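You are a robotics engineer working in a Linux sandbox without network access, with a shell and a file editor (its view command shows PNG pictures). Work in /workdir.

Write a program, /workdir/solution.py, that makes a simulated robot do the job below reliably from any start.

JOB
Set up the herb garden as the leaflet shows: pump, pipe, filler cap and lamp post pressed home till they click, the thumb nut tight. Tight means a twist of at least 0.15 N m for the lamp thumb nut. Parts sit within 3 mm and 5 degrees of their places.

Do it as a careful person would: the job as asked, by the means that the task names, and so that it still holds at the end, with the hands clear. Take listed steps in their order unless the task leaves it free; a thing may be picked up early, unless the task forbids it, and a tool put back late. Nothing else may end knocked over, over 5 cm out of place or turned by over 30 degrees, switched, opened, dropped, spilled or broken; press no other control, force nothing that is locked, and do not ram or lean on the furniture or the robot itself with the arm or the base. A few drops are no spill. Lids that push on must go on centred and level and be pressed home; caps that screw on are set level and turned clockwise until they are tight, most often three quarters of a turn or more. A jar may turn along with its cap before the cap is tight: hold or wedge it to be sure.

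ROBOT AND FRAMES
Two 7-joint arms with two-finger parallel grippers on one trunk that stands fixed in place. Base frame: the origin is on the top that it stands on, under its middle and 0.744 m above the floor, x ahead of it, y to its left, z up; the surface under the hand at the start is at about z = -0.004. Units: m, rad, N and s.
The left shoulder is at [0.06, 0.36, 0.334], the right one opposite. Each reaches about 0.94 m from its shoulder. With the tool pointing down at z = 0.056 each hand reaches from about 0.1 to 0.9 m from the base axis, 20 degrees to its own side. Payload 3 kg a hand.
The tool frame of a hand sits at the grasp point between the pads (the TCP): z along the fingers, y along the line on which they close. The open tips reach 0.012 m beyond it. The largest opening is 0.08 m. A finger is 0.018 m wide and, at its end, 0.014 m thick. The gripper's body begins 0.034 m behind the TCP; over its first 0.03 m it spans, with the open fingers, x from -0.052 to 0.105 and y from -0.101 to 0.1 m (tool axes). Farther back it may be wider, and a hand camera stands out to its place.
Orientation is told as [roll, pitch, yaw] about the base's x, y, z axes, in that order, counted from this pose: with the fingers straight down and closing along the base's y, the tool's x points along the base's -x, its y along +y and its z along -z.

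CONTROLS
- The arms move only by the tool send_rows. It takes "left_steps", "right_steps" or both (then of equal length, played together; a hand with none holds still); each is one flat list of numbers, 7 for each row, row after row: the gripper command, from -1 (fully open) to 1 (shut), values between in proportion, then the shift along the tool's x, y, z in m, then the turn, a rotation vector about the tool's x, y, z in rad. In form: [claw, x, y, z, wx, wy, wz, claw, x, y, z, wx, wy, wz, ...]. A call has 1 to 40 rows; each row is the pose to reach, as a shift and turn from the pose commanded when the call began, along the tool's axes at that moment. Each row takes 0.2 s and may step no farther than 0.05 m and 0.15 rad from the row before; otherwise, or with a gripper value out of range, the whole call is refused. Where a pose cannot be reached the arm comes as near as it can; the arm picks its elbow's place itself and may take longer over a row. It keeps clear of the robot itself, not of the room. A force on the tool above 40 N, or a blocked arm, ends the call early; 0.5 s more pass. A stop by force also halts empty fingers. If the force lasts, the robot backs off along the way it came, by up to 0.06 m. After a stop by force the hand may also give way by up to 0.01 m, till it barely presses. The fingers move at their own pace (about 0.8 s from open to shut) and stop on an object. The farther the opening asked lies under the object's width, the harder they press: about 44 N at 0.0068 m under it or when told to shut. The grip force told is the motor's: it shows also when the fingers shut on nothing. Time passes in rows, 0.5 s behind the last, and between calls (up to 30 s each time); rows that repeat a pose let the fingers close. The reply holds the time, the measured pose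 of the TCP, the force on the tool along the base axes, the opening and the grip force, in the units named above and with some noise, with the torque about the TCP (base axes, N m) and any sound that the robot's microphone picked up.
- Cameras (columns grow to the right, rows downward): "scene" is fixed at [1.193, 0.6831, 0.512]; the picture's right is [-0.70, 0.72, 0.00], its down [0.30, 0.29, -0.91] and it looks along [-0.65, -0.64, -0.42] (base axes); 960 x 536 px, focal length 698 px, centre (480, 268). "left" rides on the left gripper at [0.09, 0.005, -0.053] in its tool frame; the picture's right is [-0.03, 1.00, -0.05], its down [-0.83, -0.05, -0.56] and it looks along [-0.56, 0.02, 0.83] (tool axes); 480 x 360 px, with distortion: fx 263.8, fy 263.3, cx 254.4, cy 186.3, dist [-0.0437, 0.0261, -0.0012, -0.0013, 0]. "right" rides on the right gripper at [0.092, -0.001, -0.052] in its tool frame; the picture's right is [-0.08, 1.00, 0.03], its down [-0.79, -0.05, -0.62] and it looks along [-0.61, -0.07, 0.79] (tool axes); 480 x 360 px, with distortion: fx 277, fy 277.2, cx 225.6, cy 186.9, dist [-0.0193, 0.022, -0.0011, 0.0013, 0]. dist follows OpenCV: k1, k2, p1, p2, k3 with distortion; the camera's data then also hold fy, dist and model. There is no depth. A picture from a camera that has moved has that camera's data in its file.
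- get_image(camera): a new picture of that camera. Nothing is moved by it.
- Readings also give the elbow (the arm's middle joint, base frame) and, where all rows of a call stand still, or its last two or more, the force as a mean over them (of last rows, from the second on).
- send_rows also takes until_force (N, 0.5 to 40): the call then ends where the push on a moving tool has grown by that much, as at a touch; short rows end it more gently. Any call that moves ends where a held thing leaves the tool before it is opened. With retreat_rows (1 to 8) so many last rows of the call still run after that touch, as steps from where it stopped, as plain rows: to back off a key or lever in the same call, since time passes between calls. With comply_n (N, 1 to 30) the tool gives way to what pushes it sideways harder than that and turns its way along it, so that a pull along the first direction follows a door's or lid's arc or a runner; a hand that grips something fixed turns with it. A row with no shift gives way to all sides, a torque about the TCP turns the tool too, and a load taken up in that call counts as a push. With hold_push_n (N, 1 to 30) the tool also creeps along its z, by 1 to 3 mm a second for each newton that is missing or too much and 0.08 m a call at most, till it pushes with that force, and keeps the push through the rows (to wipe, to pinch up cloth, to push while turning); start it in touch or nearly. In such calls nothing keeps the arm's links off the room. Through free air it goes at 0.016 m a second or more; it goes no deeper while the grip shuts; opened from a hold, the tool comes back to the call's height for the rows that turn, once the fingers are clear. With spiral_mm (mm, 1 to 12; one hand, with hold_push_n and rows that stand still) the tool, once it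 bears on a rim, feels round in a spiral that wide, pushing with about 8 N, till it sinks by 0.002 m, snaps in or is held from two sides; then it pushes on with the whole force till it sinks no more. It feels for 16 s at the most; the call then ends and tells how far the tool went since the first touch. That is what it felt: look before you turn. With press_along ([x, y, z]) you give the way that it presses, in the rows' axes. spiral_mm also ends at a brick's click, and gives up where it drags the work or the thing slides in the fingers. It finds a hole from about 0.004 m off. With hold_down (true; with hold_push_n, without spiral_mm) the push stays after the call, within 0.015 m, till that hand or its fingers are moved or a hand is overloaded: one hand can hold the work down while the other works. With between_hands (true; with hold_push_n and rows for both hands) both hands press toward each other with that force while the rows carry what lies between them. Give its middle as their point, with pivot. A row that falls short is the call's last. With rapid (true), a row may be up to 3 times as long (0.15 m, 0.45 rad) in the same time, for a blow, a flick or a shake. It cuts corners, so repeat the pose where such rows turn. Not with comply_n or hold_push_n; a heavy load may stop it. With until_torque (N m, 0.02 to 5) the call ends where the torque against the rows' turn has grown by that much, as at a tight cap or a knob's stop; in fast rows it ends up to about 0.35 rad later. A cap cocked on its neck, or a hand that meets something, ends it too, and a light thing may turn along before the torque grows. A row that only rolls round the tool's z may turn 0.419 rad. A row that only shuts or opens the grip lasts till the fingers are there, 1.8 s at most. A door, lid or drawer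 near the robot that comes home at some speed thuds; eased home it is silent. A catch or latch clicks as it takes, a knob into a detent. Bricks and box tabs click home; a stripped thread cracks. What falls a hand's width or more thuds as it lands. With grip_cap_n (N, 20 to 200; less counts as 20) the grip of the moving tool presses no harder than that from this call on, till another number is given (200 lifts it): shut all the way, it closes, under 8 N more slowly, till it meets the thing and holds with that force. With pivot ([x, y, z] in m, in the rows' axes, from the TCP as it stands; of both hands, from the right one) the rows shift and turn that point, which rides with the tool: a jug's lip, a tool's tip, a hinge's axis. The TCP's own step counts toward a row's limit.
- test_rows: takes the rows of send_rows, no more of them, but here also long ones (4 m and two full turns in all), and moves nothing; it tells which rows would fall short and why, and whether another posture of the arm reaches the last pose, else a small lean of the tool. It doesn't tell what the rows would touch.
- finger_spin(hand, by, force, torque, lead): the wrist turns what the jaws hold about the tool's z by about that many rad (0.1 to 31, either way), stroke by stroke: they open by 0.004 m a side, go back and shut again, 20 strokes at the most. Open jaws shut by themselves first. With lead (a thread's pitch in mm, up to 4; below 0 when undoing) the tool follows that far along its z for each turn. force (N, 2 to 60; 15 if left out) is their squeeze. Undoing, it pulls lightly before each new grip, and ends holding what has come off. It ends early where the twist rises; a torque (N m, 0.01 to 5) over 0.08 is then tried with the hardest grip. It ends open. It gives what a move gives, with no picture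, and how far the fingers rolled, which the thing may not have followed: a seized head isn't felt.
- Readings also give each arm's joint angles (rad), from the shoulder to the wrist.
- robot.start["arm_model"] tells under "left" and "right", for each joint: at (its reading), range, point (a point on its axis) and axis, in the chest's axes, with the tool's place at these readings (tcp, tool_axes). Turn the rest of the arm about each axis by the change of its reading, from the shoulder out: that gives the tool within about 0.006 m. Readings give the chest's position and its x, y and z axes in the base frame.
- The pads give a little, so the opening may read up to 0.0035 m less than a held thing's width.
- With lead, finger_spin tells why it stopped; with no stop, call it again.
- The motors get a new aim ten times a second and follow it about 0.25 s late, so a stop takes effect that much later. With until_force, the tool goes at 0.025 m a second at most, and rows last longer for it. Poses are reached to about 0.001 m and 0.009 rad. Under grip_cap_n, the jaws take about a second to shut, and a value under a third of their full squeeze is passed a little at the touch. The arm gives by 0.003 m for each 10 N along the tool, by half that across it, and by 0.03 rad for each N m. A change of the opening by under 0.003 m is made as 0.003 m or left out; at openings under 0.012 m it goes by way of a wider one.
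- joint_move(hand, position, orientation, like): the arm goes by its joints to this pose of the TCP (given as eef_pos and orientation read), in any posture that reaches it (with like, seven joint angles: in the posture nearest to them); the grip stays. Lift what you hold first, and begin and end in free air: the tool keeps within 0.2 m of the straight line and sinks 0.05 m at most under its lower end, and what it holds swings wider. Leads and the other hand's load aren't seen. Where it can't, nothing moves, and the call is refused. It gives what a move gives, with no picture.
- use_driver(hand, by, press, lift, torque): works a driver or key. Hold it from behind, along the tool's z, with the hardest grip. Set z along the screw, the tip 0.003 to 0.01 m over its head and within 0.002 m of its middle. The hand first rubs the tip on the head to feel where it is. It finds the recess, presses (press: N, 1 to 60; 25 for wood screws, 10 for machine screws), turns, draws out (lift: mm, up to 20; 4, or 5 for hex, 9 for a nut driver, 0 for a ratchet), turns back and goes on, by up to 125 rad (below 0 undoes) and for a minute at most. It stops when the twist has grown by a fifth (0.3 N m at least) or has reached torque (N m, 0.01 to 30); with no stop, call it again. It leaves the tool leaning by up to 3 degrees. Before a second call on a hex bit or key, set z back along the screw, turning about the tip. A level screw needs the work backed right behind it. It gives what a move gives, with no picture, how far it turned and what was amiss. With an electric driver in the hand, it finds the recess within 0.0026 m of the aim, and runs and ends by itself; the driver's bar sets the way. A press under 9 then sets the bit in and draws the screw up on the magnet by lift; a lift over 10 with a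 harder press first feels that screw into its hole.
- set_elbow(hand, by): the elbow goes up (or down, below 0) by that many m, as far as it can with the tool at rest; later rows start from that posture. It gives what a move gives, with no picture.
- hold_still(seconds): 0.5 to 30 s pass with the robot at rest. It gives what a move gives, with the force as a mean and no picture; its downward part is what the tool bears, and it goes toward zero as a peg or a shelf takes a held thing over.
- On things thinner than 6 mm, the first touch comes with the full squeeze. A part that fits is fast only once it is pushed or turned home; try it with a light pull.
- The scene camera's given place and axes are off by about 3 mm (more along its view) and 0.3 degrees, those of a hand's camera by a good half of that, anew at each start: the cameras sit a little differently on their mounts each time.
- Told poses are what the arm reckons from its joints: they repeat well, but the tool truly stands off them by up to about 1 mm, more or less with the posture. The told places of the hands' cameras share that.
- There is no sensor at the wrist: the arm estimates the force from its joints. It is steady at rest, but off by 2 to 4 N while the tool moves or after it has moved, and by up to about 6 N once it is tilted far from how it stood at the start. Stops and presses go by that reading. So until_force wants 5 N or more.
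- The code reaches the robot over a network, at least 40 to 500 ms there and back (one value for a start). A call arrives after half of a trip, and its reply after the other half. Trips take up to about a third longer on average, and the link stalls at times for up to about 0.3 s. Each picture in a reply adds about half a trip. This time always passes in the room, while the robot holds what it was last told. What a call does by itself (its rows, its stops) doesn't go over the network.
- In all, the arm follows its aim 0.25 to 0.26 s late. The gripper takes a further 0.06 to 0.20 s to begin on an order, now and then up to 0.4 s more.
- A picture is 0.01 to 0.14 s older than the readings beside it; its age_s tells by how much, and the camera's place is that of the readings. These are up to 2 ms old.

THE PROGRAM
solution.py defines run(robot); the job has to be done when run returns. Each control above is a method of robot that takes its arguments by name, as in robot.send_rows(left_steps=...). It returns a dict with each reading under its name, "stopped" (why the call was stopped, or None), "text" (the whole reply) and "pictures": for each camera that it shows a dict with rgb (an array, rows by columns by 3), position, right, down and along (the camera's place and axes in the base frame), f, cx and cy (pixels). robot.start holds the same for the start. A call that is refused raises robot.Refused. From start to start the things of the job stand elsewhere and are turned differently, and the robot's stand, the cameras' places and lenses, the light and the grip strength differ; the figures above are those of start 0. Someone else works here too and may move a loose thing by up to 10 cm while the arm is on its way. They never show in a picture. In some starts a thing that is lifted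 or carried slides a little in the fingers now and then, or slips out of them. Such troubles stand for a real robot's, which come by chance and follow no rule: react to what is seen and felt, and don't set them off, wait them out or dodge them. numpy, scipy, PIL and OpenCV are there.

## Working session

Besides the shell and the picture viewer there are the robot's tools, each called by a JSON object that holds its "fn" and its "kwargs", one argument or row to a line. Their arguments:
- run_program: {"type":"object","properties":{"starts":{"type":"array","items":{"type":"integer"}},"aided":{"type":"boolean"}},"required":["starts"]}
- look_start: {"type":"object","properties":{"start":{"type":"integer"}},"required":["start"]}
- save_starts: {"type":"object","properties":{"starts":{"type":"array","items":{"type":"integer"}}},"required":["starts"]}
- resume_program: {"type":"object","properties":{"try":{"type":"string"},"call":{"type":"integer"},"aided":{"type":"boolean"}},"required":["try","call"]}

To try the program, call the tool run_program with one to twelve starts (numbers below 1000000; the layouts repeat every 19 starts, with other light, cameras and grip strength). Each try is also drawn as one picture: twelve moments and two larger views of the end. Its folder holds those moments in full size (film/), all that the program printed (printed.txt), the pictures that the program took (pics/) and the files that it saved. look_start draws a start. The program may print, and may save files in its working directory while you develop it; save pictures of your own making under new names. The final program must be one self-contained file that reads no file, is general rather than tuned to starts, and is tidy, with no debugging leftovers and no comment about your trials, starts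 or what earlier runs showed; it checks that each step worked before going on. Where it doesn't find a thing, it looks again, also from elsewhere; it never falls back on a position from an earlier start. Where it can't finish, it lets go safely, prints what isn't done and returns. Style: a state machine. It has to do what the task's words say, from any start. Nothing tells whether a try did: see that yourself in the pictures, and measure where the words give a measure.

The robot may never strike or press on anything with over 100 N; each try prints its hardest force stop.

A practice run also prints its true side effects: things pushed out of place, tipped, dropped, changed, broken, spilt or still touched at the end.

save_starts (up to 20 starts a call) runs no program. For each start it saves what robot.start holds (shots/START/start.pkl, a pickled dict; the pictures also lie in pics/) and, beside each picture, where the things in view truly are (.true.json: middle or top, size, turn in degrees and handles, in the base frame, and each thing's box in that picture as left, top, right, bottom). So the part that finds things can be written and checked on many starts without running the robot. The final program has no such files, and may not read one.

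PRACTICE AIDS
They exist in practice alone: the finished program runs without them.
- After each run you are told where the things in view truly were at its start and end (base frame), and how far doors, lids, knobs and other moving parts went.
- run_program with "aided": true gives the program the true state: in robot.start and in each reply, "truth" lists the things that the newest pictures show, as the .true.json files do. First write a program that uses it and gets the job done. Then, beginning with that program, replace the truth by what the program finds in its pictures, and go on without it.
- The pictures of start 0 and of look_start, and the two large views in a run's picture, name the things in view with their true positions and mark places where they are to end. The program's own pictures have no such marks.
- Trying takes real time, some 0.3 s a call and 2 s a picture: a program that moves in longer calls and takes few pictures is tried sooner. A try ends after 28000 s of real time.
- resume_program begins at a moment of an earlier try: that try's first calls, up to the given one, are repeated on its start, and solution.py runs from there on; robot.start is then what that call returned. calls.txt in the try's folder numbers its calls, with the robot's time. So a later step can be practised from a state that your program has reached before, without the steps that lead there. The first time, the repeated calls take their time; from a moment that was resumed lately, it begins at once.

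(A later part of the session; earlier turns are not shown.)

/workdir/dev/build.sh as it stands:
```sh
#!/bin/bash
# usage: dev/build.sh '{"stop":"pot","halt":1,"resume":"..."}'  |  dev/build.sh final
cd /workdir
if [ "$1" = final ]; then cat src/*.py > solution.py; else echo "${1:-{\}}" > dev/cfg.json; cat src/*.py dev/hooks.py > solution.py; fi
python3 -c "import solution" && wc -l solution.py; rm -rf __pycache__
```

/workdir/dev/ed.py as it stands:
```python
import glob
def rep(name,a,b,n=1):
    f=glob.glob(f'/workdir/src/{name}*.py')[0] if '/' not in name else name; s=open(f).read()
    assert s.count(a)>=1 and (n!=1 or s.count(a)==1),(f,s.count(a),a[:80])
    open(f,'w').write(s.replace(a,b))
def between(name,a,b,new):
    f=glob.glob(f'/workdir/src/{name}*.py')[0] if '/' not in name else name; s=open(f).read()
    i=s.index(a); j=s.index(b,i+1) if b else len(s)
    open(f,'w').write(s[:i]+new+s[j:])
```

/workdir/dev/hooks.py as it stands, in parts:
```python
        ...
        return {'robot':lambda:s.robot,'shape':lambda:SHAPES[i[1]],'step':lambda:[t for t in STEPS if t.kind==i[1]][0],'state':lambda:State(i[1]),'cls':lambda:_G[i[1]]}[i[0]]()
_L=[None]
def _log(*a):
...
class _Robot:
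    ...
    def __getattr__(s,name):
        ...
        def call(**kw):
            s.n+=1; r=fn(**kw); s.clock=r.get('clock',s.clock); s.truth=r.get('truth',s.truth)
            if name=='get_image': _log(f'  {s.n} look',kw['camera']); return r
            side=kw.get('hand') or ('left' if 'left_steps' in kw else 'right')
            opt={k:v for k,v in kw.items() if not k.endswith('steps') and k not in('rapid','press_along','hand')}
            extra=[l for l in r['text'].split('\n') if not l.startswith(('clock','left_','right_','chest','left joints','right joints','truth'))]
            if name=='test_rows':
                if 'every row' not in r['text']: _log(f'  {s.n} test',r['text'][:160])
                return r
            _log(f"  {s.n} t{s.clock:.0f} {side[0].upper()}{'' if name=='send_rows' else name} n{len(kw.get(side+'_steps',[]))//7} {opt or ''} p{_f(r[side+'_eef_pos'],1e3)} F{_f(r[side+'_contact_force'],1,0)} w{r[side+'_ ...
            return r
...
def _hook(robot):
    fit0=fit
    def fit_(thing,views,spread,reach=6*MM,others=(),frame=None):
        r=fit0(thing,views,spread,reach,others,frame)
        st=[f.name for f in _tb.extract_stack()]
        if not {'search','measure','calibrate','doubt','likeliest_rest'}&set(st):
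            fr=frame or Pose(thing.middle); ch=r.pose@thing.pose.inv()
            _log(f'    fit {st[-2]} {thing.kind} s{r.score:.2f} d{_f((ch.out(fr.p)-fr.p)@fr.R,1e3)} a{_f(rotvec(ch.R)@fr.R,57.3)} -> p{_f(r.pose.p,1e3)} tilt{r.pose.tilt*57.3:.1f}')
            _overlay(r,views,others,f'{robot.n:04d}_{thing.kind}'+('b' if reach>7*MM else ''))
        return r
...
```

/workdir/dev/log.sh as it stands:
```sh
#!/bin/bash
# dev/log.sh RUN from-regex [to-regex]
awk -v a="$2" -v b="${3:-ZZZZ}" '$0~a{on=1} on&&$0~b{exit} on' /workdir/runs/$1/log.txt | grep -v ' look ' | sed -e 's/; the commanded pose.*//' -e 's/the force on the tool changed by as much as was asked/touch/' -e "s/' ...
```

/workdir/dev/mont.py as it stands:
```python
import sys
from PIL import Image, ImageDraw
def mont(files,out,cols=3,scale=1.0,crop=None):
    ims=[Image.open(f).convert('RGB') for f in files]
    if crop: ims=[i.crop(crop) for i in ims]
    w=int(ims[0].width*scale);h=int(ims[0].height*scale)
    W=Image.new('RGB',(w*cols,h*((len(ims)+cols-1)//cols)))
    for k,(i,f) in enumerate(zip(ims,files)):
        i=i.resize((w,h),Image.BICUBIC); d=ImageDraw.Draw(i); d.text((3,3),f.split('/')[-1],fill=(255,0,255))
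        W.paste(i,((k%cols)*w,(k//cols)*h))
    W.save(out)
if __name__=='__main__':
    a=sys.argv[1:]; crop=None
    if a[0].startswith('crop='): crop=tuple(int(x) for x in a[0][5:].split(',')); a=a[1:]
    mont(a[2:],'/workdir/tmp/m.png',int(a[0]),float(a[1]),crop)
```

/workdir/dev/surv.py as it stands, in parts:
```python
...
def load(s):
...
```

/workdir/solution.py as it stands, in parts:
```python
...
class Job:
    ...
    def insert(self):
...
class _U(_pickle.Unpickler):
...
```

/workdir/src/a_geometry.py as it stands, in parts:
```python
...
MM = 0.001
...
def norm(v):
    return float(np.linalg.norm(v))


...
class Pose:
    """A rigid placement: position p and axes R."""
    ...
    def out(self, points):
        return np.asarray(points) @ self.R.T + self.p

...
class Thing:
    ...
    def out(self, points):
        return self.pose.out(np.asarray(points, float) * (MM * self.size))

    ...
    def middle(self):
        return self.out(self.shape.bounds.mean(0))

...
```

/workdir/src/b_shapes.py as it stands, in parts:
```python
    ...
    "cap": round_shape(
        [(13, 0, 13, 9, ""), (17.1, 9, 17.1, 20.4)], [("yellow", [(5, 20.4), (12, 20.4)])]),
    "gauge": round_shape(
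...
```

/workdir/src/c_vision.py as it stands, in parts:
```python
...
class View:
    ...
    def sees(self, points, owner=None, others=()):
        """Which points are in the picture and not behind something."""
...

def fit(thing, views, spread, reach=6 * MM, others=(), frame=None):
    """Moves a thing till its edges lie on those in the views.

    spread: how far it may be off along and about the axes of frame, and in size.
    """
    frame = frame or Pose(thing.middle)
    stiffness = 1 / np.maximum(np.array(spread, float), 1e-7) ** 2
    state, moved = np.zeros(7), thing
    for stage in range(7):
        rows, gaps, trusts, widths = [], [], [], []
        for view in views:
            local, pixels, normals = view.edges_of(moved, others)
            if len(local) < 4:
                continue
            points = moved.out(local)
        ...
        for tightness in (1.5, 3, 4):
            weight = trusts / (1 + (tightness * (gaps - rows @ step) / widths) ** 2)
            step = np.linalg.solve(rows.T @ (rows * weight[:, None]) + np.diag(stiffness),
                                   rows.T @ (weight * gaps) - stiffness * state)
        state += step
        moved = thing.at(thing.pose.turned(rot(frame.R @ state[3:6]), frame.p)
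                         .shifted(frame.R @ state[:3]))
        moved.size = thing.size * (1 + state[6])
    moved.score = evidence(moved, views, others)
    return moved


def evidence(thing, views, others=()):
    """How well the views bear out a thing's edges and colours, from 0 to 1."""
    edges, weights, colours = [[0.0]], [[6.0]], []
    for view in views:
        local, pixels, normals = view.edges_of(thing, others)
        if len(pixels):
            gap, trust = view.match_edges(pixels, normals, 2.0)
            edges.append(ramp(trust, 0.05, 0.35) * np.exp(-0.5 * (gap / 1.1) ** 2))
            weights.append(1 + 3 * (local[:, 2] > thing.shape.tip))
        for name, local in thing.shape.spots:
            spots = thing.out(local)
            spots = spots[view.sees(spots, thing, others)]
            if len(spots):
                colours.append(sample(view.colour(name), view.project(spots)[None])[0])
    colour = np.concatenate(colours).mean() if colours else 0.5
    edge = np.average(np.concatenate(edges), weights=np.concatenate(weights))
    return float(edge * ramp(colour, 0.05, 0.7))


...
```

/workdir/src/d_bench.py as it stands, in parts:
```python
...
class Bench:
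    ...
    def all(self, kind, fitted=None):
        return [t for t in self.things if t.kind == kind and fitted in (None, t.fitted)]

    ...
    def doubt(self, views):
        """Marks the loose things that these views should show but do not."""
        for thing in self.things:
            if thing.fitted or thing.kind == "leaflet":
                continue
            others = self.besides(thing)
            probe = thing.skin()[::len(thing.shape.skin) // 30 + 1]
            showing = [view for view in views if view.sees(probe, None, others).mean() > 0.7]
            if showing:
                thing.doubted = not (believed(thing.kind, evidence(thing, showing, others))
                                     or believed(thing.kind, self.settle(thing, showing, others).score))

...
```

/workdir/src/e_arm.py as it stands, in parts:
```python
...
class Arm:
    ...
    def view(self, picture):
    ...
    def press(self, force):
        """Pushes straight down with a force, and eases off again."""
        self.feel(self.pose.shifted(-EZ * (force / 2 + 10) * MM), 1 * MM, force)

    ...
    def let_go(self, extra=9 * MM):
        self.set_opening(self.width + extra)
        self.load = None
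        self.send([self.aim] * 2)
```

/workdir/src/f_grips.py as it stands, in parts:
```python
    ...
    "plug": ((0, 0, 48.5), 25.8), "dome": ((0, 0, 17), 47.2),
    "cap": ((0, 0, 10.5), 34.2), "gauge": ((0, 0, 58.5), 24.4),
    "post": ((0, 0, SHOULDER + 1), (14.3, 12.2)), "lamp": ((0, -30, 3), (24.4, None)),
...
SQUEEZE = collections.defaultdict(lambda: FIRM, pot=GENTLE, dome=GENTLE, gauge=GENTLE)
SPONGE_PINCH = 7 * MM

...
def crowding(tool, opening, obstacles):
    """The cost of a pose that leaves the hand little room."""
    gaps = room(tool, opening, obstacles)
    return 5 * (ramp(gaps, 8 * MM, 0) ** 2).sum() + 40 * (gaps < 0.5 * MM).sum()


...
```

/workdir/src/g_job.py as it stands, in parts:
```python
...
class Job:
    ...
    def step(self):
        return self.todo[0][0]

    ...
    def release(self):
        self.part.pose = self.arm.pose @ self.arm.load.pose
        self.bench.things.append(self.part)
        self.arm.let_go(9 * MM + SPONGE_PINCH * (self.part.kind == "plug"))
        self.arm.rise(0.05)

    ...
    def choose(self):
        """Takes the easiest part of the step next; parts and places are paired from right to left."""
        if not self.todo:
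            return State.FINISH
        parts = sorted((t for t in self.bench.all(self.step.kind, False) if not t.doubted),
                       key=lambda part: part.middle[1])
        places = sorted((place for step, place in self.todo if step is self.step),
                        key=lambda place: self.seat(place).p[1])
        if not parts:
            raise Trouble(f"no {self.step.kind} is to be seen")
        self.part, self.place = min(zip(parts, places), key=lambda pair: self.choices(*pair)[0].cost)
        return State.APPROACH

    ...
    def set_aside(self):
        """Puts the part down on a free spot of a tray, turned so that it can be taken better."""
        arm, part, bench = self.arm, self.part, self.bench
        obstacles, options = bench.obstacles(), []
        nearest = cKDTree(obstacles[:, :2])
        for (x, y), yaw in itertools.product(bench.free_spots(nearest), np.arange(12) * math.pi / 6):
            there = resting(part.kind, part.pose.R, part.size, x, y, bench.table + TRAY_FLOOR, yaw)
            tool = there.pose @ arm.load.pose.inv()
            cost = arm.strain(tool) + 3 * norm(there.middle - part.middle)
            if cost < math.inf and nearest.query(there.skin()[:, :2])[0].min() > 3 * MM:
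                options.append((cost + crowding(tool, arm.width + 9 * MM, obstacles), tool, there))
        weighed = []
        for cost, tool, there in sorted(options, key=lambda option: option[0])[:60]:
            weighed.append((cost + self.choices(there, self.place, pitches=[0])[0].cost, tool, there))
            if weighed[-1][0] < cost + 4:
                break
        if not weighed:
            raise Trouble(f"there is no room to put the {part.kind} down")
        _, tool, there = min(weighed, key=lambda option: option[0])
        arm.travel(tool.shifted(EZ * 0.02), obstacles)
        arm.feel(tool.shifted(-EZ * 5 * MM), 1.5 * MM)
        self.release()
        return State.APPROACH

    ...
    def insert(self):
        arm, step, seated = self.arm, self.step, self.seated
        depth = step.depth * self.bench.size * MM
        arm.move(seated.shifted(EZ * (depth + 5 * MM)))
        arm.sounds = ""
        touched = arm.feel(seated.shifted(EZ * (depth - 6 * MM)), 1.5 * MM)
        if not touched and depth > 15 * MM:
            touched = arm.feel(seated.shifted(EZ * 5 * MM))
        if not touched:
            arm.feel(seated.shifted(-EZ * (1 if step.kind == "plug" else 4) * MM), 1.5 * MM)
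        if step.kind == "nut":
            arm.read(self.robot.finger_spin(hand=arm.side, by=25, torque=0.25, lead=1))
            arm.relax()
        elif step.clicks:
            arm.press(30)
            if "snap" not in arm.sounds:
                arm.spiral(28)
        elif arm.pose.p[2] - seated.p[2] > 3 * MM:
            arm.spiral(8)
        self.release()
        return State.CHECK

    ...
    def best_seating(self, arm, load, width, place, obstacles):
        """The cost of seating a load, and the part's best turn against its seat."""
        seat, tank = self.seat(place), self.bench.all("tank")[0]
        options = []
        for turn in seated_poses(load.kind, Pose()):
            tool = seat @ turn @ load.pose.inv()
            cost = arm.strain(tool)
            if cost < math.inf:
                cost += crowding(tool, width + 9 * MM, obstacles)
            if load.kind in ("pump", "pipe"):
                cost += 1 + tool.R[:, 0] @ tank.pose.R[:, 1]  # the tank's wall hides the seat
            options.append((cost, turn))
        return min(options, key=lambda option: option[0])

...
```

```bash
cd /workdir && dev/log.sh 016_start3 '^GRASP plug' | cut -c1-170 | awk '/^GRASP dome/{n++} n==1||/INSERT|seated|touch|check|hold_push|grip_cap|choice/' | grep -v 'a(0,-*[0-9.]*[1-9],0)'; python3 - <<'E'
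import sys; sys.path.insert(0,'/workdir')
import solution as S, pickle
for f in ['runs/010_start3/st/0022_choose_pump.pkl','runs/013_start3/st/0099_choose_pot.pkl','runs/014_start3/st/0184_choose_plug.pkl','runs/016_start3/st/0361_end.pkl']:
    u=S._U(open(f,'rb')); u.robot=None; j=u.load()
    print([(t.kind,t.doubted,(t.middle*1e3).round()) for t in j.bench.things if t.doubted or t.kind=='cap'])
E
```

```text
    choice right cost0.0 carry w25.2 open39 gc0.0 tool(516.0,-280.2,58.5) polar(0.17,0.46,0.06,0.00,-0.00,0.09)
  194 t323 R n2 {grip_cap_n: 20} p(516.3,-279.6,58.8) F(1,-1,1) w16.9 g2
INSERT plug call 199 t329 wall32
    seated(434.7,-110.0,95.6) polar(0.59,0.45,0.10,0.00,-0.00,0.10) seat(434.6,-110.7,35.8)
    fit check plug s0.66 d(-0.2,0.4,-0.1) a(0,0,0) -> p(434.4,-110.2,35.8)
    choice right cost0.1 carry w25.2 open39 gc0.0 tool(445.0,-274.6,58.3) polar(0.22,0.39,0.06,0.00,0.00,0.04)
  215 t354 R n2 {grip_cap_n: 20} p(444.7,-274.7,58.1) F(1,-1,1) w17.3 g2
INSERT plug call 220 t361 wall98
    seated(423.9,-50.1,95.5) polar(0.71,0.48,0.10,0.00,-0.00,-0.01) seat(424.0,-49.8,36.0)
    fit check plug s0.67 d(-0.4,0.1,-0.3) a(0,0,0) -> p(423.6,-49.7,35.7)
    choice left cost0.3 carry w25.2 open39 gc0.0 tool(667.1,176.1,57.7) polar(-0.29,0.63,0.06,-0.00,-0.00,0.03)
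  237 t388 L n2 {grip_cap_n: 20} p(666.8,175.8,57.5) F(-1,1,2) w18.2 g1
INSERT plug call 242 t395 wall161
    seated(402.4,73.4,95.6) polar(-0.70,0.45,0.10,-0.00,-0.00,0.08) seat(402.6,73.5,36.4)
    fit check plug s0.40 d(-0.7,-0.2,0.6) a(0,0,0) -> p(401.9,73.3,36.9)
    choice left cost0.4 carry w25.2 open39 gc0.0 tool(311.5,-194.1,54.3) polar(-1.14,0.61,0.05,-0.00,0.00,-1.21)
  258 t420 L n2 {grip_cap_n: 20} p(311.4,-193.9,53.9) F(-0,0,1) w17.4 g2
INSERT plug call 263 t426 wall227
    seated(413.2,13.9,95.6) polar(-0.78,0.49,0.10,-0.00,-0.00,-0.10) seat(413.3,14.0,36.6)
    fit check plug s0.61 d(-0.3,-0.2,0.8) a(0,0,0) -> p(413.0,13.8,37.4)
GRASP dome call 277 t449 wall275
    choice right cost0.1 carry w46.1 open60 gc0.0 tool(427.5,-321.8,26.3) polar(0.10,0.37,0.03,-0.00,-0.00,-0.10)
  278 t450 R n3  p(428.3,-322.0,61.3) F(0,0,2) w60.2 g0
  279 t453 R n9 {uf: 6} p(427.9,-322.0,26.5) F(1,-1,2) w60.2 g0
  280 t454 R n2 {grip_cap_n: 20} p(428.0,-321.2,26.7) F(0,-2,2) w45.6 g19
  281 t456 R n4  p(427.8,-321.7,75.9) F(1,-2,1) w45.5 g19
CARRY dome call 281 t456 wall282
  282 t460 R n13  p(423.9,-47.0,224.1) F(1,-0,1) w45.5 g19
    fit load dome s0.52 d(0,0,-0.3) a(0,0,0) -> p(424.2,-47.3,195.1) tilt0.1
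    fit host tank s0.81 d(0.8,-2.5,-0.4) a(0,0,-0.3) -> p(398.3,-22.8,-4.8)
    fit host deck s0.78 d(0.4,-0.5,0) a(0,0,-0.6) -> p(398.5,-23.3,64.7)
  284 t462 R n5  p(424.6,-49.8,138.3) F(0,0,0) w45.5 g19
    fit load dome s0.74 d(0,0,-0.3) a(0,0,0) -> p(424.9,-50.4,109.6) tilt0.1
    fit load dome s0.78 d(0.8,-0.1,-1.9) a(0,-2.0,0) -> p(424.9,-50.2,111.3) tilt2.1
    fit host tank s0.85 d(-0.1,0.1,-0.3) a(0,0,-0.1) -> p(398.1,-22.7,-5.1)
    fit host deck s0.76 d(0.2,0.1,0) a(0,0,-0.1) -> p(398.6,-23.1,64.4)
INSERT dome call 285 t462 wall291
    seated(424.7,-49.3,100.7) polar(0.71,0.48,0.10,-0.00,0.00,0.51) seat(425.0,-50.0,72.2)
  286 t464 R n3  p(424.4,-49.8,127.7) F(1,1,1) w45.5 g19
  287 t466 R n8 {uf: 6} p(424.9,-49.6,117.5) F(1,-0,0) w45.5 g19
  288 t467 R n3 {uf: 6} p(424.8,-49.6,105.7) F(-0,-1,1) w45.6 g19
  289 t469 R n7 {uf: 6} p(424.9,-49.5,100.4) F(-0,-1,1) w45.5 g19 >> stopped in row 6: touch
  290 t470 R n2  p(424.9,-49.5,100.3) F(-0,-1,1) w54.5 g0
  291 t472 R n4  p(424.8,-49.5,150.3) F(1,-0,2) w54.5 g0
CHECK dome call 291 t472 wall321
    fit check dome s0.80 d(0.4,0,-0.4) a(0,0,0) -> p(425.4,-50.0,71.9)
CHOOSE dome call 292 t472 wall322
APPROACH dome call 292 t472 wall324
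  294 t478 R n10  p(345.2,-329.5,177.8) F(-0,0,1) w60.5 g0
    fit settle dome s0.71 d(0.5,0.4,0) a(0,0,0) -> p(345.0,-328.6,-2.1)
  296 test right hand would fall short: row 6, 7 (row 6: joint 4 at its end (1 is at the shoulder); short by 0.046 m and 0.0 rad; another posture of the arm reaches the l
  297 test right hand would fall short: row 6, 7 (row 6: joint 4 at its end (1 is at the shoulder); short by 0.046 m and 0.0 rad; another posture of the arm reaches the l
  298 test right hand would fall short: row 6, 7 (row 6: joint 4 at its end (1 is at the shoulder); short by 0.046 m and 0.0 rad; another posture of the arm reaches the l
  299 test right hand would fall short: row 6, 7 (row 6: joint 4 at its end (1 is at the shoulder); short by 0.046 m and 0.0 rad; another posture of the arm reaches the l
  300 test right hand would fall short: row 6, 7 (row 6: joint 4 at its end (1 is at the shoulder); short by 0.046 m and 0.0 rad; another posture of the arm reaches the l
  302 t482 R n7  p(353.4,-318.9,76.9) F(0,-0,2) w60.5 g0
    fit settle dome s0.71 d(0.4,0.1,-0.2) a(0,0,0) -> p(345.4,-328.5,-2.3)
    choice right cost2.0 carry w46.1 open60 gc2.0 tool(345.4,-328.5,28.2) polar(0.11,0.29,0.03,-0.16,0.20,-0.11)
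  306 t487 R n2 {grip_cap_n: 20} p(345.0,-328.1,28.8) F(1,-0,2) w45.0 g19
INSERT dome call 311 t494 wall350
    seated(434.6,-110.5,103.3) polar(0.59,0.45,0.10,-0.20,0.16,0.11) seat(434.6,-110.5,72.4)
  315 t502 R n7 {uf: 6} p(434.5,-110.6,102.2) F(0,0,2) w45.0 g19 >> stopped in row 7: touch
    fit check dome s0.80 d(0,-0.6,-0.1) a(0,0,0) -> p(434.6,-111.1,72.4)
    choice right cost0.4 carry w46.1 open60 gc0.0 tool(627.6,-88.3,25.9) polar(0.45,0.63,0.03,-0.00,-0.00,0.08)
  327 t517 R n2 {grip_cap_n: 20} p(627.7,-88.2,26.0) F(1,-0,1) w45.6 g20
INSERT dome call 332 t524 wall409
    seated(413.7,10.6,100.6) polar(0.81,0.51,0.10,0.00,-0.00,-0.12) seat(413.7,10.5,72.4)
  336 t532 R n7 {uf: 6} p(413.2,10.5,99.9) F(2,-0,2) w45.6 g19 >> stopped in row 7: touch
    fit check dome s0.72 d(-0.3,-0.6,-0.5) a(0,0,0) -> p(413.4,9.9,71.9)
    choice left cost0.4 carry w46.1 open60 gc0.0 tool(626.5,-23.5,26.4) polar(-0.60,0.68,0.03,-0.00,-0.00,0.07)
  349 t552 L n2 {grip_cap_n: 20} p(625.2,-23.6,25.5) F(-0,1,3) w45.6 g20
INSERT dome call 354 t558 wall471
    seated(402.4,73.6,98.9) polar(-0.70,0.45,0.10,-0.00,-0.00,0.08) seat(402.4,73.3,71.9)
  358 t566 L n7 {uf: 6} p(402.6,73.1,99.1) F(0,1,2) w45.6 g20 >> stopped in row 7: touch
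    fit check dome s0.83 d(-0.3,-0.5,0.5) a(0,0,0) -> p(402.1,72.8,72.4)
[('cap', False, array([648., 359.,   9.]))]
[('cap', False, array([648., 359.,   9.]))]
[('cap', True, array([648., 359.,   9.])), ('dome', True, array([627., -89.,  14.])), ('gauge', True, array([ 546., -256.,   35.]))]
[('cap', True, array([648., 359.,   9.]))]
```

```bash
cd /workdir && cat > tmp/p.py <<'E'
import sys; sys.path.insert(0,'dev')
from ed import *
rep('g','''        parts = sorted((t for t in self.bench.all(self.step.kind, False) if not t.doubted),
                       key=lambda part: part.middle[1])''','''        parts = sorted(self.bench.all(self.step.kind, False), key=lambda part: part.middle[1])''')
rep('d','''            showing = [view for view in views if view.sees(probe, None, others).mean() > 0.7]''','''            showing = [view for view in views if norm(view.pose.p - thing.middle) < 0.45
                       and view.sees(probe, None, others).mean() > 0.7]''')
E
python3 tmp/p.py && ls runs/016_start3/st | tail -3; dev/build.sh '{"halt":1,"resume":"/workdir/runs/016_start3/st/0361_choose_cap.pkl"}'
```

```text
0360_check_dome.pkl
0361_choose_cap.pkl
0361_end.pkl
1666 solution.py
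```

{"fn": "resume_program", "kwargs": {
  "try": "016_start3",
  "call": 361,
  "aided": true
}}

```text
start 3: the program ran to its end; ended at 622 s after 34 calls; force stops 1, the hardest at 40 N; side effects: hg gauge is still touched; picture: runs/017_start3/film.png
truly, at the start (base frame, m): herb garden tank middle [0.383, -0.024, 0.034], turned 100.0 degrees; planting deck middle [0.462, -0.432, 0.013], turned 6.0 degrees; net pot middle [0.614, -0.163, 0.023], turned -139.0 degrees; seed plug middle [0.667, 0.175, 0.028]; sprouting dome middle [0.626, -0.025, 0.017], turned 169.0 degrees; net pot middle [0.527, -0.328, 0.023], turned 53.0 degrees; seed plug middle [0.516, -0.279, 0.028]; sprouting dome middle [0.345, -0.328, 0.017], turned 125.0 degrees; net pot middle [0.61, -0.33, 0.023], turned -32.0 degrees; seed plug middle [0.445, -0.274, 0.028]; sprouting dome middle [0.427, -0.321, 0.017], turned -80.0 degrees; net pot middle [0.607, 0.035, 0.023], turned 104.0 degrees; seed plug middle [0.31, -0.195, 0.024]; sprouting dome middle [0.627, -0.088, 0.017], turned -109.0 degrees; water gauge middle [0.546, -0.254, 0.035], turned -18.0 degrees; grow lamp middle [0.501, 0.322, 0.009], turned 178.0 degrees
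truly, at the end (base frame, m): herb garden tank middle [0.383, -0.024, 0.034], turned 100.0 degrees; planting deck middle [0.397, -0.022, 0.078], turned 100.0 degrees; net pot middle [0.413, 0.011, 0.056], turned -159.0 degrees; seed plug middle [0.402, 0.072, 0.066]; sprouting dome middle [0.402, 0.072, 0.091], turned 164.0 degrees; net pot middle [0.424, -0.05, 0.056], turned 19.0 degrees; seed plug middle [0.434, -0.11, 0.065]; sprouting dome middle [0.434, -0.11, 0.091], turned 165.0 degrees; net pot middle [0.434, -0.11, 0.056], turned -21.0 degrees; seed plug middle [0.424, -0.05, 0.065]; sprouting dome middle [0.425, -0.05, 0.091], turned -10.0 degrees; net pot middle [0.402, 0.072, 0.056], turned 146.0 degrees; seed plug middle [0.413, 0.011, 0.065]; sprouting dome middle [0.412, 0.01, 0.091], turned -99.0 degrees; water gauge middle [0.387, -0.13, 0.207], turned -23.0 degrees; grow lamp middle [0.501, 0.322, 0.009], turned 178.0 degrees
carry: the gauge is not in the fingers as it was
```

```bash
cd /workdir && dev/log.sh 017_start3 '^APPROACH cap' | cut -c1-220; python3 dev/mont.py 2 0.8 runs/017_start3/ov/03{76_cap,83_cap}.jpg $(ls runs/017_start3/ov/*gauge.jpg | tail -2)
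```

```text
APPROACH cap call 361 t568 wall1
  363 t574 L n11  p(622.9,384.3,168.0) F(0,0,0) w59.6 g0
    fit settle cap s0.84 d(0.2,-0.2,0.1) a(0,0,0) -> p(648.1,359.3,-1.3)
  366 t577 L n7  p(638.7,368.3,71.6) F(0,1,1) w47.8 g0
    fit settle cap s0.83 d(0,0.6,0.7) a(0,0,0) -> p(648.1,359.8,-0.5)
GRASP cap call 367 t577 wall10
    choice left cost7.5 carry w33.4 open47 gc2.0 tool(648.1,359.8,23.6) polar(-0.00,0.59,0.02,-0.18,-0.18,0.00)
  368 t578 L n3  p(642.0,366.2,57.4) F(-1,3,0) w47.8 g0
  369 t581 L n9 {uf: 6} p(647.7,360.0,23.6) F(-0,0,0) w47.8 g0
  370 t582 L n2 {grip_cap_n: 200} p(647.7,360.1,23.7) F(-0,1,0) w32.5 g24
  371 t584 L n4  p(648.1,359.9,74.2) F(-0,1,0) w32.5 g25
CARRY cap call 371 t584 wall17
  372 t588 L n16  p(349.9,66.4,193.9) F(-0,2,1) w32.6 g25
    fit load cap s0.38 d(0,0,0) a(0,0,0) -> p(350.0,66.3,169.5) tilt0.2
    fit load cap s0.49 d(0,0,-0.7) a(0,1.8,0) -> p(349.3,65.7,170.2) tilt2.0
    fit load cap s0.50 d(-0.5,0,-0.3) a(0,1.7,0) -> p(349.7,66.1,170.0) tilt1.9
    fit host tank s0.70 d(0.8,2.7,0.2) a(0,0,0.4) -> p(398.3,-20.9,-5.2)
    fit host deck s0.61 d(0.6,-1.9,0) a(0,0,0.2) -> p(398.4,-20.7,64.2)
  374 t590 L n5  p(350.7,66.0,108.6) F(-0,1,2) w32.6 g25
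    fit load cap s0.40 d(0,-0.1,0.1) a(0,0,0) -> p(351.1,66.0,84.5) tilt0.1
    fit load cap s0.21 d(0,0,-1.2) a(0,-6.0,0) -> p(352.8,67.5,85.9) tilt6.0
    fit load cap s0.34 d(3.5,0,-3.1) a(0,-5.5,0) -> p(349.6,64.9,86.8) tilt5.5
    fit host tank s0.76 d(-0.1,-0.2,0.4) a(0,0,0) -> p(398.2,-21.0,-4.9)
    fit host deck s0.66 d(0.2,-0.1,0) a(0,0,0.2) -> p(398.5,-20.9,64.6)
INSERT cap call 375 t590 wall26
    seated(350.1,65.9,85.3) polar(-0.79,0.41,0.09,0.25,-0.02,2.28) seat(350.5,66.1,61.0)
  376 t592 L n3  p(350.2,65.5,99.6) F(-0,0,1) w32.5 g25
  377 t594 L n8 {uf: 6} p(349.9,65.9,88.5) F(-1,2,1) w32.5 g25
  378 t595 L n5 {uf: 6} p(350.0,65.6,88.2) F(-1,2,2) w32.6 g25 >> stopped in row 3: touch
  379 t599 L n25 {uf: 30} p(349.7,65.2,83.9) F(-0,0,2) w32.5 g25 >> heard: snap stops so far: 1, the hardest at 40 N stopped in row 17: the force on the tool passed its limit at 40 N (the readings are from after the stop
  380 t600 L n2  p(349.8,65.1,83.9) F(-0,0,2) w41.5 g0 >> stops so far: 1, the hardest at 40 N
  381 t602 L n4  p(349.3,65.4,133.5) F(1,0,0) w41.5 g0 >> stops so far: 1, the hardest at 40 N
CHECK cap call 381 t602 wall82
    fit check cap s0.77 d(0.1,-0.2,1.1) a(0,0,0) -> p(350.6,65.8,62.1)
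CHOOSE gauge call 382 t602 wall83
APPROACH gauge call 382 t602 wall83
  383 t606 L n12  p(420.3,419.8,330.5) F(0,0,0) w41.5 g0 >> stops so far: 1, the hardest at 40 N
  385 t609 R n10  p(510.4,-318.2,202.1) F(0,0,1) w59.6 g0 >> stops so far: 1, the hardest at 40 N
    fit settle gauge s0.70 d(0.5,0.4,-0.1) a(0,0,0) -> p(546.6,-255.2,-1.2)
  388 t612 R n7  p(534.1,-275.8,114.5) F(-1,0,1) w37.7 g0 >> stops so far: 1, the hardest at 40 N
    fit settle gauge s0.70 d(0.3,0.7,-0.7) a(0,0,0) -> p(546.8,-254.5,-1.8)
GRASP gauge call 389 t612 wall93
    choice right cost10.4 carry w23.8 open38 gc4.0 tool(546.8,-254.5,70.2) polar(0.21,0.50,0.07,0.37,-0.34,0.05)
  390 t613 R n3  p(538.3,-268.5,100.9) F(-0,0,0) w37.7 g0 >> stops so far: 1, the hardest at 40 N
  391 t616 R n9 {uf: 6} p(546.3,-254.6,70.3) F(-1,-0,-0) w37.7 g0 >> stops so far: 1, the hardest at 40 N
  392 t618 R n2 {grip_cap_n: 20} p(546.4,-254.5,70.2) F(-1,-0,0) w22.9 g19 >> stops so far: 1, the hardest at 40 N
  393 t619 R n4  p(546.5,-255.0,120.1) F(0,-1,-1) w22.9 g19 >> stops so far: 1, the hardest at 40 N
CARRY gauge call 393 t619 wall100
  394 t622 R n11  p(387.0,-130.2,241.7) F(-1,-1,0) w22.9 g19 >> stops so far: 1, the hardest at 40 N
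    fit load gauge s0.16 d(0,-0.1,-0.3) a(0,0,0) -> p(387.3,-129.7,169.9) tilt0.2
    fit load gauge s0.00 d(0,-0.1,-3.5) a(0,-0.1,0) -> p(386.5,-130.9,172.7) tilt0.2
    fit load gauge s0.00 d(-0.4,-0.1,-3.2) a(0,0.2,0) -> p(386.6,-130.8,172.6) tilt0.2
!! TROUBLE the gauge is not in the fingers as it wasTraceback (most recent call last):
  File "/workdir/dev/mont.py", line 15, in <module>
    mont(a[2:],'/workdir/tmp/m.png',int(a[0]),float(a[1]),crop)
    ~~~~^^^^^^^^^^^^^^^^^^^^^^^^^^^^^^^^^^^^^^^^^^^^^^^^^^^^^^^
  File "/workdir/dev/mont.py", line 4, in mont
    ims=[Image.open(f).convert('RGB') for f in files]
         ~~~~~~~~~~^^^
    fp = builtins.open(filename, "rb")
FileNotFoundError: [Errno 2] No such file or directory: 'runs/017_start3/ov/0376_cap.jpg'
```

```bash
cd /workdir && sed -i "s/'right joints','truth'))/'right joints','truth','stops so far'))/" dev/hooks.py && python3 dev/mont.py 2 0.8 runs/017_start3/ov/03{75_cap,82_cap,89_gauge,95_gauge}.jpg
```

```text
(no output)
```

View /workdir/tmp/m.png

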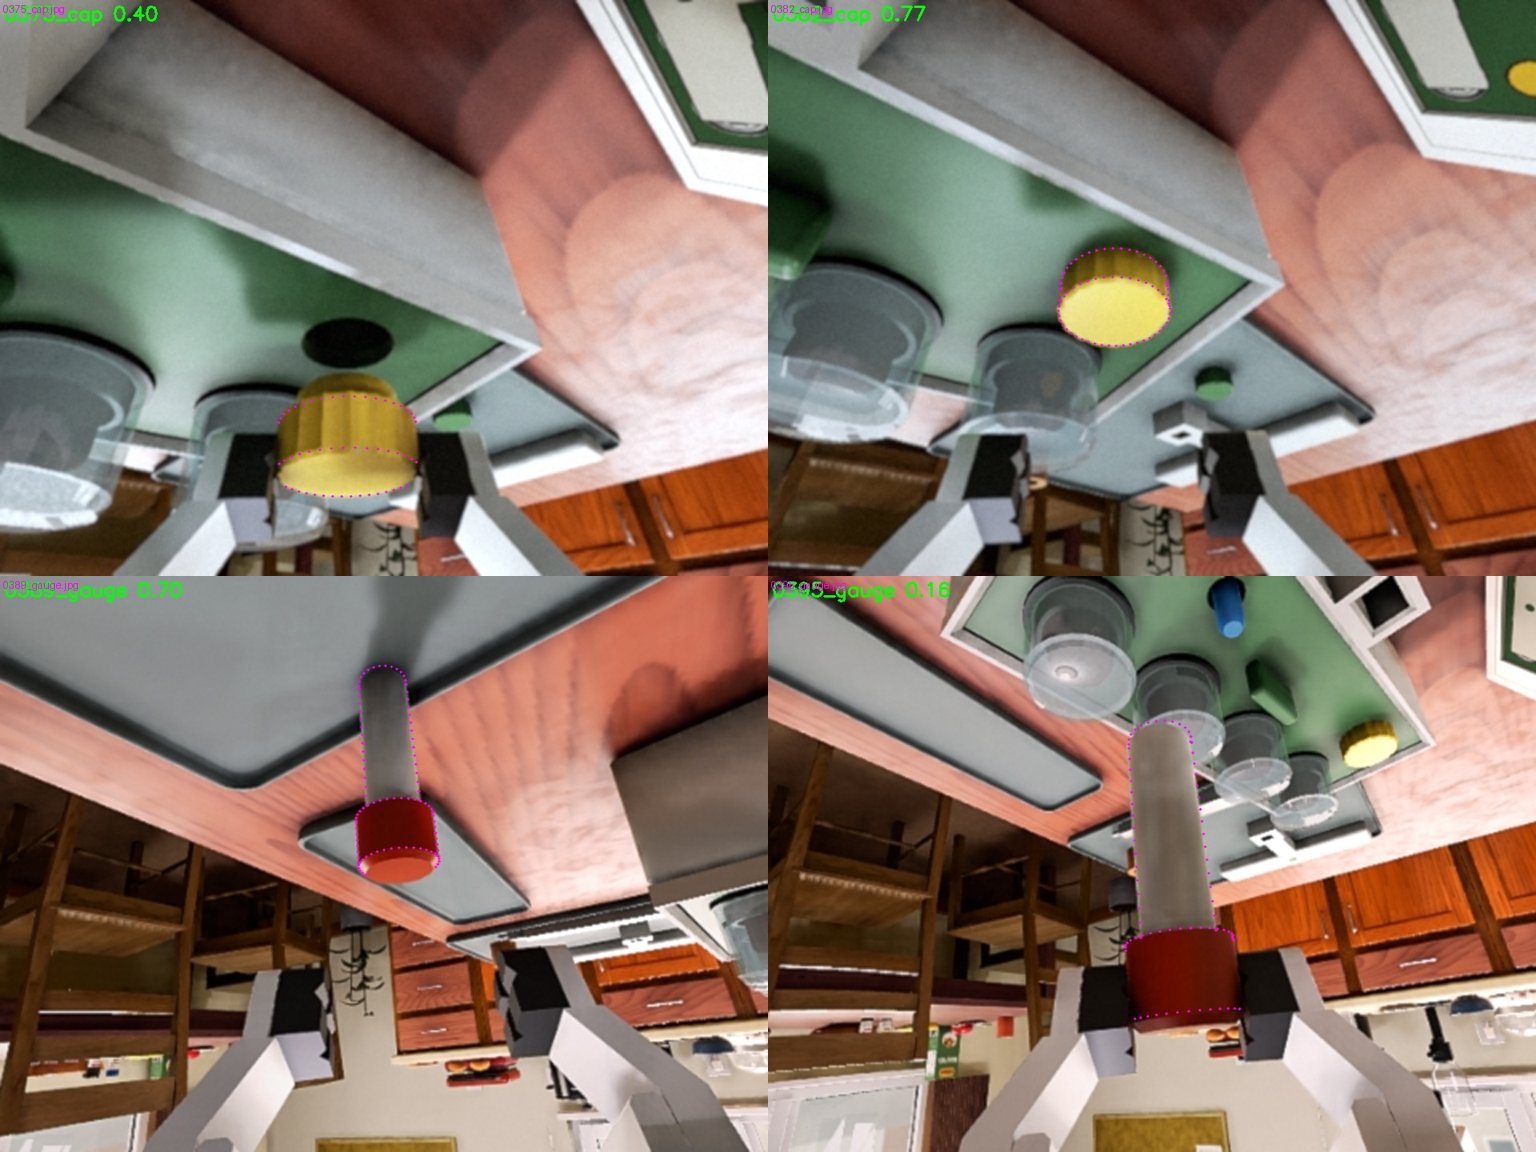

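```bash
cd /workdir && cat > tmp/p.py <<'E'
import sys; sys.path.insert(0,'dev')
from ed import *
rep('c','''def fit(thing, views, spread, reach=6 * MM, others=(), frame=None):
    """Moves a thing till its edges lie on those in the views.

    spread: how far it may be off along and about the axes of frame, and in size.
    """
    frame = frame or Pose(thing.middle)
''','''def fit(thing, views, spread, reach=6 * MM, others=(), holder=None):
    """Moves a thing till its edges lie on those in the views.

    spread: how far it may be off along and about the axes, and in size.
    holder: the tool that holds it. Its axes count then, and colours do not, as it casts a shade.
    """
    frame = holder or Pose(thing.middle)
''')
rep('c','''    moved.score = evidence(moved, views, others)
''','''    moved.score = evidence(moved, views, others, coloured=not holder)
''')
rep('c','def evidence(thing, views, others=()):','def evidence(thing, views, others=(), coloured=True):')
rep('c','''        for name, local in thing.shape.spots:
            spots = thing.out(local)''','''        for name, local in thing.shape.spots * coloured:
            spots = thing.out(local)''')
rep('c','''if colours else 0.5
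''','''if colours else 1 - 0.5 * coloured
''')
rep('g','frame=','holder=',3)
rep('dev/hooks.py','frame=None','holder=None')
rep('dev/hooks.py','reach,others,frame)','reach,others,holder)')
rep('dev/hooks.py','fr=frame or','fr=holder or')
rep('dev/hooks.py',"'likeliest_rest'}&set(st):","'likeliest_rest'}&set(st) and not (st[-2]=='measure_load' and reach>7*MM and r.score<_L[1]+.12):\n            if reach<7*MM: _L[1]=r.score")
rep('dev/hooks.py','_L=[None]','_L=[None,0]')
rep('f','"gauge": ((0, 0, 58.5), 24.4)','"gauge": ((0, 0, 62.5), 24.4)')
rep('f','"cap": ((0, 0, 10.5), 34.2)','"cap": ((0, 0, 11.5), 34.2)')
rep('g','crowding(tool, width + 9 * MM, obstacles)','crowding(tool, width + RELEASE, obstacles)')
rep('g','crowding(tool, arm.width + 9 * MM, obstacles)','crowding(tool, arm.width + RELEASE, obstacles)')
rep('g','self.arm.let_go(9 * MM + SPONGE','self.arm.let_go(RELEASE + 1.5 * MM + SPONGE')
rep('f','SPONGE_PINCH = 7 * MM','SPONGE_PINCH, RELEASE = 7 * MM, 5 * MM')
rep('g','arm.press(30)','arm.press(24)')
rep('b','[(13, 0, 13, 9, ""), (17.1','[(11.5, 0, 13, 3, "foot"), (13, 3, 13, 9, "sides"), (17.1')
E
python3 tmp/p.py && dev/build.sh '{"halt":1,"resume":"/workdir/runs/016_start3/st/0361_choose_cap.pkl"}'
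```

```text
1668 solution.py
```

{"fn": "resume_program", "kwargs": {
  "try": "016_start3",
  "call": 361,
  "aided": true
}}

```text
start 3: the program ran to its end; ended at 730 s after 104 calls; force stops 0; side effects: hg lamp is still touched; picture: runs/018_start3/film.png
truly, at the start (base frame, m): herb garden tank middle [0.383, -0.024, 0.034], turned 100.0 degrees; planting deck middle [0.462, -0.432, 0.013], turned 6.0 degrees; net pot middle [0.614, -0.163, 0.023], turned -139.0 degrees; seed plug middle [0.667, 0.175, 0.028]; sprouting dome middle [0.626, -0.025, 0.017], turned 169.0 degrees; net pot middle [0.527, -0.328, 0.023], turned 53.0 degrees; seed plug middle [0.516, -0.279, 0.028]; sprouting dome middle [0.345, -0.328, 0.017], turned 125.0 degrees; net pot middle [0.61, -0.33, 0.023], turned -32.0 degrees; seed plug middle [0.445, -0.274, 0.028]; sprouting dome middle [0.427, -0.321, 0.017], turned -80.0 degrees; net pot middle [0.607, 0.035, 0.023], turned 104.0 degrees; seed plug middle [0.31, -0.195, 0.024]; sprouting dome middle [0.627, -0.088, 0.017], turned -109.0 degrees; water gauge middle [0.546, -0.254, 0.035], turned -18.0 degrees; grow lamp middle [0.501, 0.322, 0.009], turned 178.0 degrees
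truly, at the end (base frame, m): herb garden tank middle [0.383, -0.024, 0.034], turned 100.0 degrees; planting deck middle [0.397, -0.022, 0.078], turned 100.0 degrees; net pot middle [0.413, 0.011, 0.056], turned -159.0 degrees; seed plug middle [0.402, 0.072, 0.066]; sprouting dome middle [0.402, 0.072, 0.091], turned 164.0 degrees; net pot middle [0.424, -0.05, 0.056], turned 19.0 degrees; seed plug middle [0.434, -0.11, 0.065]; sprouting dome middle [0.434, -0.11, 0.091], turned 165.0 degrees; net pot middle [0.434, -0.111, 0.056], turned -21.0 degrees; seed plug middle [0.424, -0.05, 0.065]; sprouting dome middle [0.425, -0.05, 0.091], turned -10.0 degrees; net pot middle [0.402, 0.072, 0.056], turned 146.0 degrees; seed plug middle [0.413, 0.011, 0.065]; sprouting dome middle [0.412, 0.01, 0.091], turned -99.0 degrees; water gauge middle [0.383, -0.131, 0.051], turned -23.0 degrees; grow lamp middle [0.373, -0.028, 0.343], turned 100.0 degrees
carry: the tank is not where it was
```

```bash
cd /workdir && dev/log.sh 018_start3 '^GRASP cap' '^APPROACH post'| cut -c1-200 | grep -E 'INSERT|seated|touch|check|hold_push|grip_cap|choice|load';  dev/log.sh 018_start3 '^APPROACH post' | cut -c1-200; ls runs/018_start3/ov | tail -22 | tr '\n' ' '
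```

```text
    choice left cost4.8 carry w33.4 open47 gc0.0 tool(648.4,360.0,22.7) polar(-0.00,0.59,0.02,-0.00,0.00,0.00)
  370 t580 L n2 {grip_cap_n: 200} p(648.9,359.7,23.1) F(0,1,1) w32.6 g25
    fit load cap s0.51 d(0,0,-0.2) a(0,0,0) -> p(349.5,67.0,169.5) tilt0.3
    fit load cap s0.55 d(0,0,0) a(0,0,0) -> p(349.3,66.9,85.2) tilt0.3
INSERT cap call 375 t588 wall23
    seated(350.5,65.6,84.9) polar(-0.79,0.41,0.08,0.00,-0.00,1.75) seat(350.0,65.4,61.4)
  378 t593 L n5 {uf: 6} p(350.5,65.6,86.9) F(0,-0,1) w32.6 g25 >> stopped in row 3: touch
  379 t595 L n22 {uf: 24} p(350.5,65.9,85.7) F(0,-0,-0) w32.6 g25 >> heard: snap stopped in row 10: touch
    fit check cap s0.72 d(0.9,0.5,-0.1) a(0,0,0) -> p(350.9,65.9,61.3)
    choice right cost0.1 carry w23.8 open38 gc0.0 tool(546.8,-254.9,72.0) polar(0.21,0.50,0.07,-0.00,-0.00,0.05)
  392 t614 R n2 {grip_cap_n: 20} p(546.5,-255.0,72.2) F(1,0,1) w22.8 g18
    fit load gauge s0.64 d(0,0.1,-0.1) a(0,0,0) -> p(384.0,-130.8,170.0) tilt0.1
    fit load gauge s0.68 d(0,0,0) a(0,0,0) -> p(383.4,-132.4,84.7) tilt0.1
INSERT gauge call 397 t621 wall86
    seated(383.6,-132.1,88.1) polar(0.61,0.40,0.09,0.00,-0.00,-0.44) seat(383.6,-131.8,14.9)
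  401 t629 R n7 {uf: 6} p(382.8,-131.8,87.9) F(2,-0,2) w22.8 g18 >> stopped in row 6: touch
    fit check gauge s0.79 d(-0.5,0.1,0) a(0,0,0) -> p(383.1,-131.8,14.8)
APPROACH post call 404 t632 wall106
  405 t636 R n11  p(421.6,-420.4,330.4) F(1,0,1) w28.8 g0
  407 t639 L n12  p(533.6,158.3,159.2) F(-0,2,1) w59.6 g0
    fit settle post s0.68 d(1.6,0.4,0.1) a(-0.2,0,0) -> p(448.7,171.3,4.8) tilt90.1
  410 t642 L n7  p(532.8,163.6,68.6) F(1,1,2) w35.6 g0
    fit settle post s0.73 d(1.4,0,-0.8) a(-1.3,0.4,0) -> p(446.5,171.2,9.1) tilt90.6
GRASP post call 411 t642 wall115
    choice left cost20.2 set_aside w21.9 open36 gc5.0 tool(534.1,162.4,17.6) polar(-0.39,0.51,0.02,-0.05,-0.00,1.08)
  412 t643 L n3  p(534.6,163.8,52.1) F(1,1,1) w35.6 g0
  413 t646 L n9 {uf: 6} p(534.0,162.8,17.4) F(1,1,-1) w35.6 g0
  414 t647 L n2 {grip_cap_n: 200} p(533.5,162.6,17.5) F(1,1,0) w21.4 g25
  415 t649 L n4  p(533.8,162.9,67.2) F(0,1,-0) w21.4 g25
SET_ASIDE post call 415 t649 wall122
  416 t652 L n10  p(572.0,225.0,37.5) F(-1,1,-1) w21.4 g25
  417 t655 L n17 {uf: 6} p(572.3,225.2,19.9) F(0,1,2) w21.4 g25 >> stopped in row 14: touch
  418 t656 L n2  p(571.5,225.4,20.0) F(1,0,1) w28.4 g0
  419 t658 L n4  p(571.9,225.3,70.4) F(1,0,1) w28.4 g0
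APPROACH post call 419 t658 wall134
  421 t660 L n7  p(579.2,226.3,164.4) F(0,0,1) w60.4 g0
    fit settle post s0.72 d(-0.3,-1.0,0.1) a(0,-0.1,0.3) -> p(536.0,303.8,11.0) tilt90.2
  424 t663 L n7  p(570.8,225.2,66.4) F(1,-0,1) w36.4 g0
    fit settle post s0.76 d(0.3,-0.4,-1.3) a(-0.6,-0.1,0) -> p(535.8,305.6,10.0) tilt89.2
GRASP post call 425 t663 wall140
    choice left cost0.1 hand_over w21.9 open36 gc0.0 tool(571.6,225.3,15.8) polar(-0.26,0.53,0.02,-0.00,-0.02,-0.11)
  426 t665 L n3  p(570.3,225.8,50.6) F(1,1,1) w36.4 g0
  427 t667 L n9 {uf: 6} p(571.4,225.2,15.6) F(2,0,1) w36.4 g0
  428 t669 L n2 {grip_cap_n: 200} p(571.4,225.1,15.8) F(0,0,2) w21.5 g25
  429 t670 L n4  p(571.2,225.1,65.9) F(1,0,-1) w21.5 g25
HAND_OVER post call 429 t670 wall148
  430 t674 L n14  p(519.7,20.1,320.2) F(2,-0,-0) w21.5 g25
  431 t677 R n12  p(520.8,-136.4,470.7) F(-1,-3,0) w59.8 g0
  432 t678 R n3  p(520.2,-108.6,442.8) F(-2,1,1) w59.8 g0
    fit hand_over post s0.64 d(-0.8,0.7,2.9) a(0.2,-0.7,0) -> p(520.2,75.7,252.5) tilt44.3
  434 t680 R n4  p(520.3,-96.7,385.7) F(-0,1,1) w59.8 g0
    fit hand_over post s0.71 d(-0.6,0,0.4) a(0.3,0.1,0) -> p(520.1,75.1,252.7) tilt44.4
  436 t681 R n3  p(520.9,-68.3,399.3) F(-0,0,1) w30.5 g0
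  437 t684 R n8 {uf: 6} p(520.8,-47.5,378.4) F(0,-0,0) w30.5 g0
  438 t685 R n2 {grip_cap_n: 200} p(520.7,-47.7,378.5) F(-1,-0,1) w13.9 g25
  439 t686 L n2  p(520.3,20.7,319.6) F(1,-1,-0) w41.5 g0
  440 t688 L n5  p(520.0,92.4,389.7) F(1,-1,-1) w41.5 g0
  441 t691 L n11  p(420.5,420.0,329.1) F(2,-0,2) w41.5 g0
CARRY post call 441 t691 wall179
  442 t694 R n13  p(321.6,-35.8,349.3) F(1,-0,1) w13.9 g25
    fit load post s0.65 d(0,-0.2,0) a(0,0,0) -> p(321.7,-35.5,173.4) tilt0.2
    fit host tank s0.91 d(-0.7,-0.2,0.5) a(0,0,0) -> p(397.2,-23.0,-4.6)
  444 t696 R n5  p(321.1,-35.7,264.5) F(1,-1,2) w13.9 g25
    fit load post s0.63 d(0,-0.1,0) a(0,0,0) -> p(321.1,-35.9,88.5) tilt0.1
    fit host tank s0.91 d(0.1,0,-0.1) a(0,0,0) -> p(397.3,-22.9,-4.7)
INSERT post call 445 t696 wall189
    seated(321.0,-35.8,209.1) polar(0.89,0.42,0.21,-0.00,-0.00,-1.51) seat(320.9,-36.0,33.4)
  446 t698 R n3  p(320.9,-35.7,254.2) F(0,-1,2) w13.9 g25
  447 t700 R n8 {uf: 6} p(321.2,-35.2,243.4) F(1,-1,1) w13.9 g25
  448 t702 R n8 {uf: 6} p(320.8,-35.1,217.1) F(1,-1,4) w13.9 g24 >> stopped in row 8: touch
  449 t706 R n22 {uf: 24} p(321.2,-35.4,215.5) F(1,-1,2) w13.9 g26 >> heard: snap stopped in row 12: touch
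  450 t707 R n2  p(321.2,-35.4,215.4) F(1,-0,2) w19.9 g0
  451 t708 R n4  p(320.9,-35.9,265.3) F(1,0,2) w19.9 g0
CHECK post call 451 t708 wall222
    fit check post s0.68 d(0.6,0.6,5.6) a(0,0,0) -> p(321.5,-35.5,38.9)
CHOOSE lamp call 452 t708 wall222
APPROACH lamp call 452 t708 wall222
  453 t712 R n11  p(421.4,-419.0,329.5) F(2,0,1) w19.9 g0
  455 t716 L n13  p(499.7,298.4,164.1) F(1,-0,-0) w59.5 g0
    fit settle lamp s0.88 d(1.0,0.8,-0.1) a(0,0,-0.1) -> p(499.4,270.4,-0.8)
  458 t719 L n7  p(500.4,298.8,64.4) F(-1,1,1) w37.4 g0
    fit settle lamp s0.88 d(0,0,-0.2) a(0,0,0) -> p(499.4,270.4,-1.0)
GRASP lamp call 459 t719 wall232
    choice left cost0.2 carry w23.8 open38 gc0.0 tool(500.3,299.7,14.0) polar(-0.14,0.44,0.01,0.00,0.00,-0.68)
  460 t720 L n3  p(501.1,300.3,48.9) F(1,1,1) w37.4 g0
  461 t723 L n9 {uf: 6} p(500.9,299.8,14.1) F(1,1,1) w37.4 g0
  462 t724 L n2 {grip_cap_n: 200} p(500.8,299.8,14.2) F(1,1,2) w23.6 g25
  463 t726 L n4  p(500.1,300.1,63.6) F(2,1,0) w23.6 g25
CARRY lamp call 463 t726 wall239
  464 t730 L n16  p(350.4,-31.2,347.9) F(1,0,-1) w23.6 g25
    fit load lamp s0.64 d(0,-0.2,0) a(0,0,0) -> p(321.4,-36.0,332.2) tilt0.3
    fit host tank s0.00 d(0,0,0) a(0,0,0) -> p(397.3,-22.9,-4.7)
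!! TROUBLE the tank is not where it was
0395_deck.jpg 0395_gauge.jpg 0395_tank.jpg 0397_deck.jpg 0397_gauge.jpg 0397_tank.jpg 0404_gauge.jpg 0408_post.jpg 0411_post.jpg 0422_post.jpg 0425_post.jpg 0433_post.jpg 0435_post.jpg 0443_post.jpg 0443_tank.jpg 0445_post.jpg 0445_tank.jpg 0452_post.jpg 0456_lamp.jpg 0459_lamp.jpg 0465_lamp.jpg 0465_tank.jpg 
```

```bash
cd /workdir && python3 dev/mont.py 2 0.8 runs/018_start3/ov/04{11_post,45_post,52_post,65_lamp}.jpg
```

```text
(no output)
```

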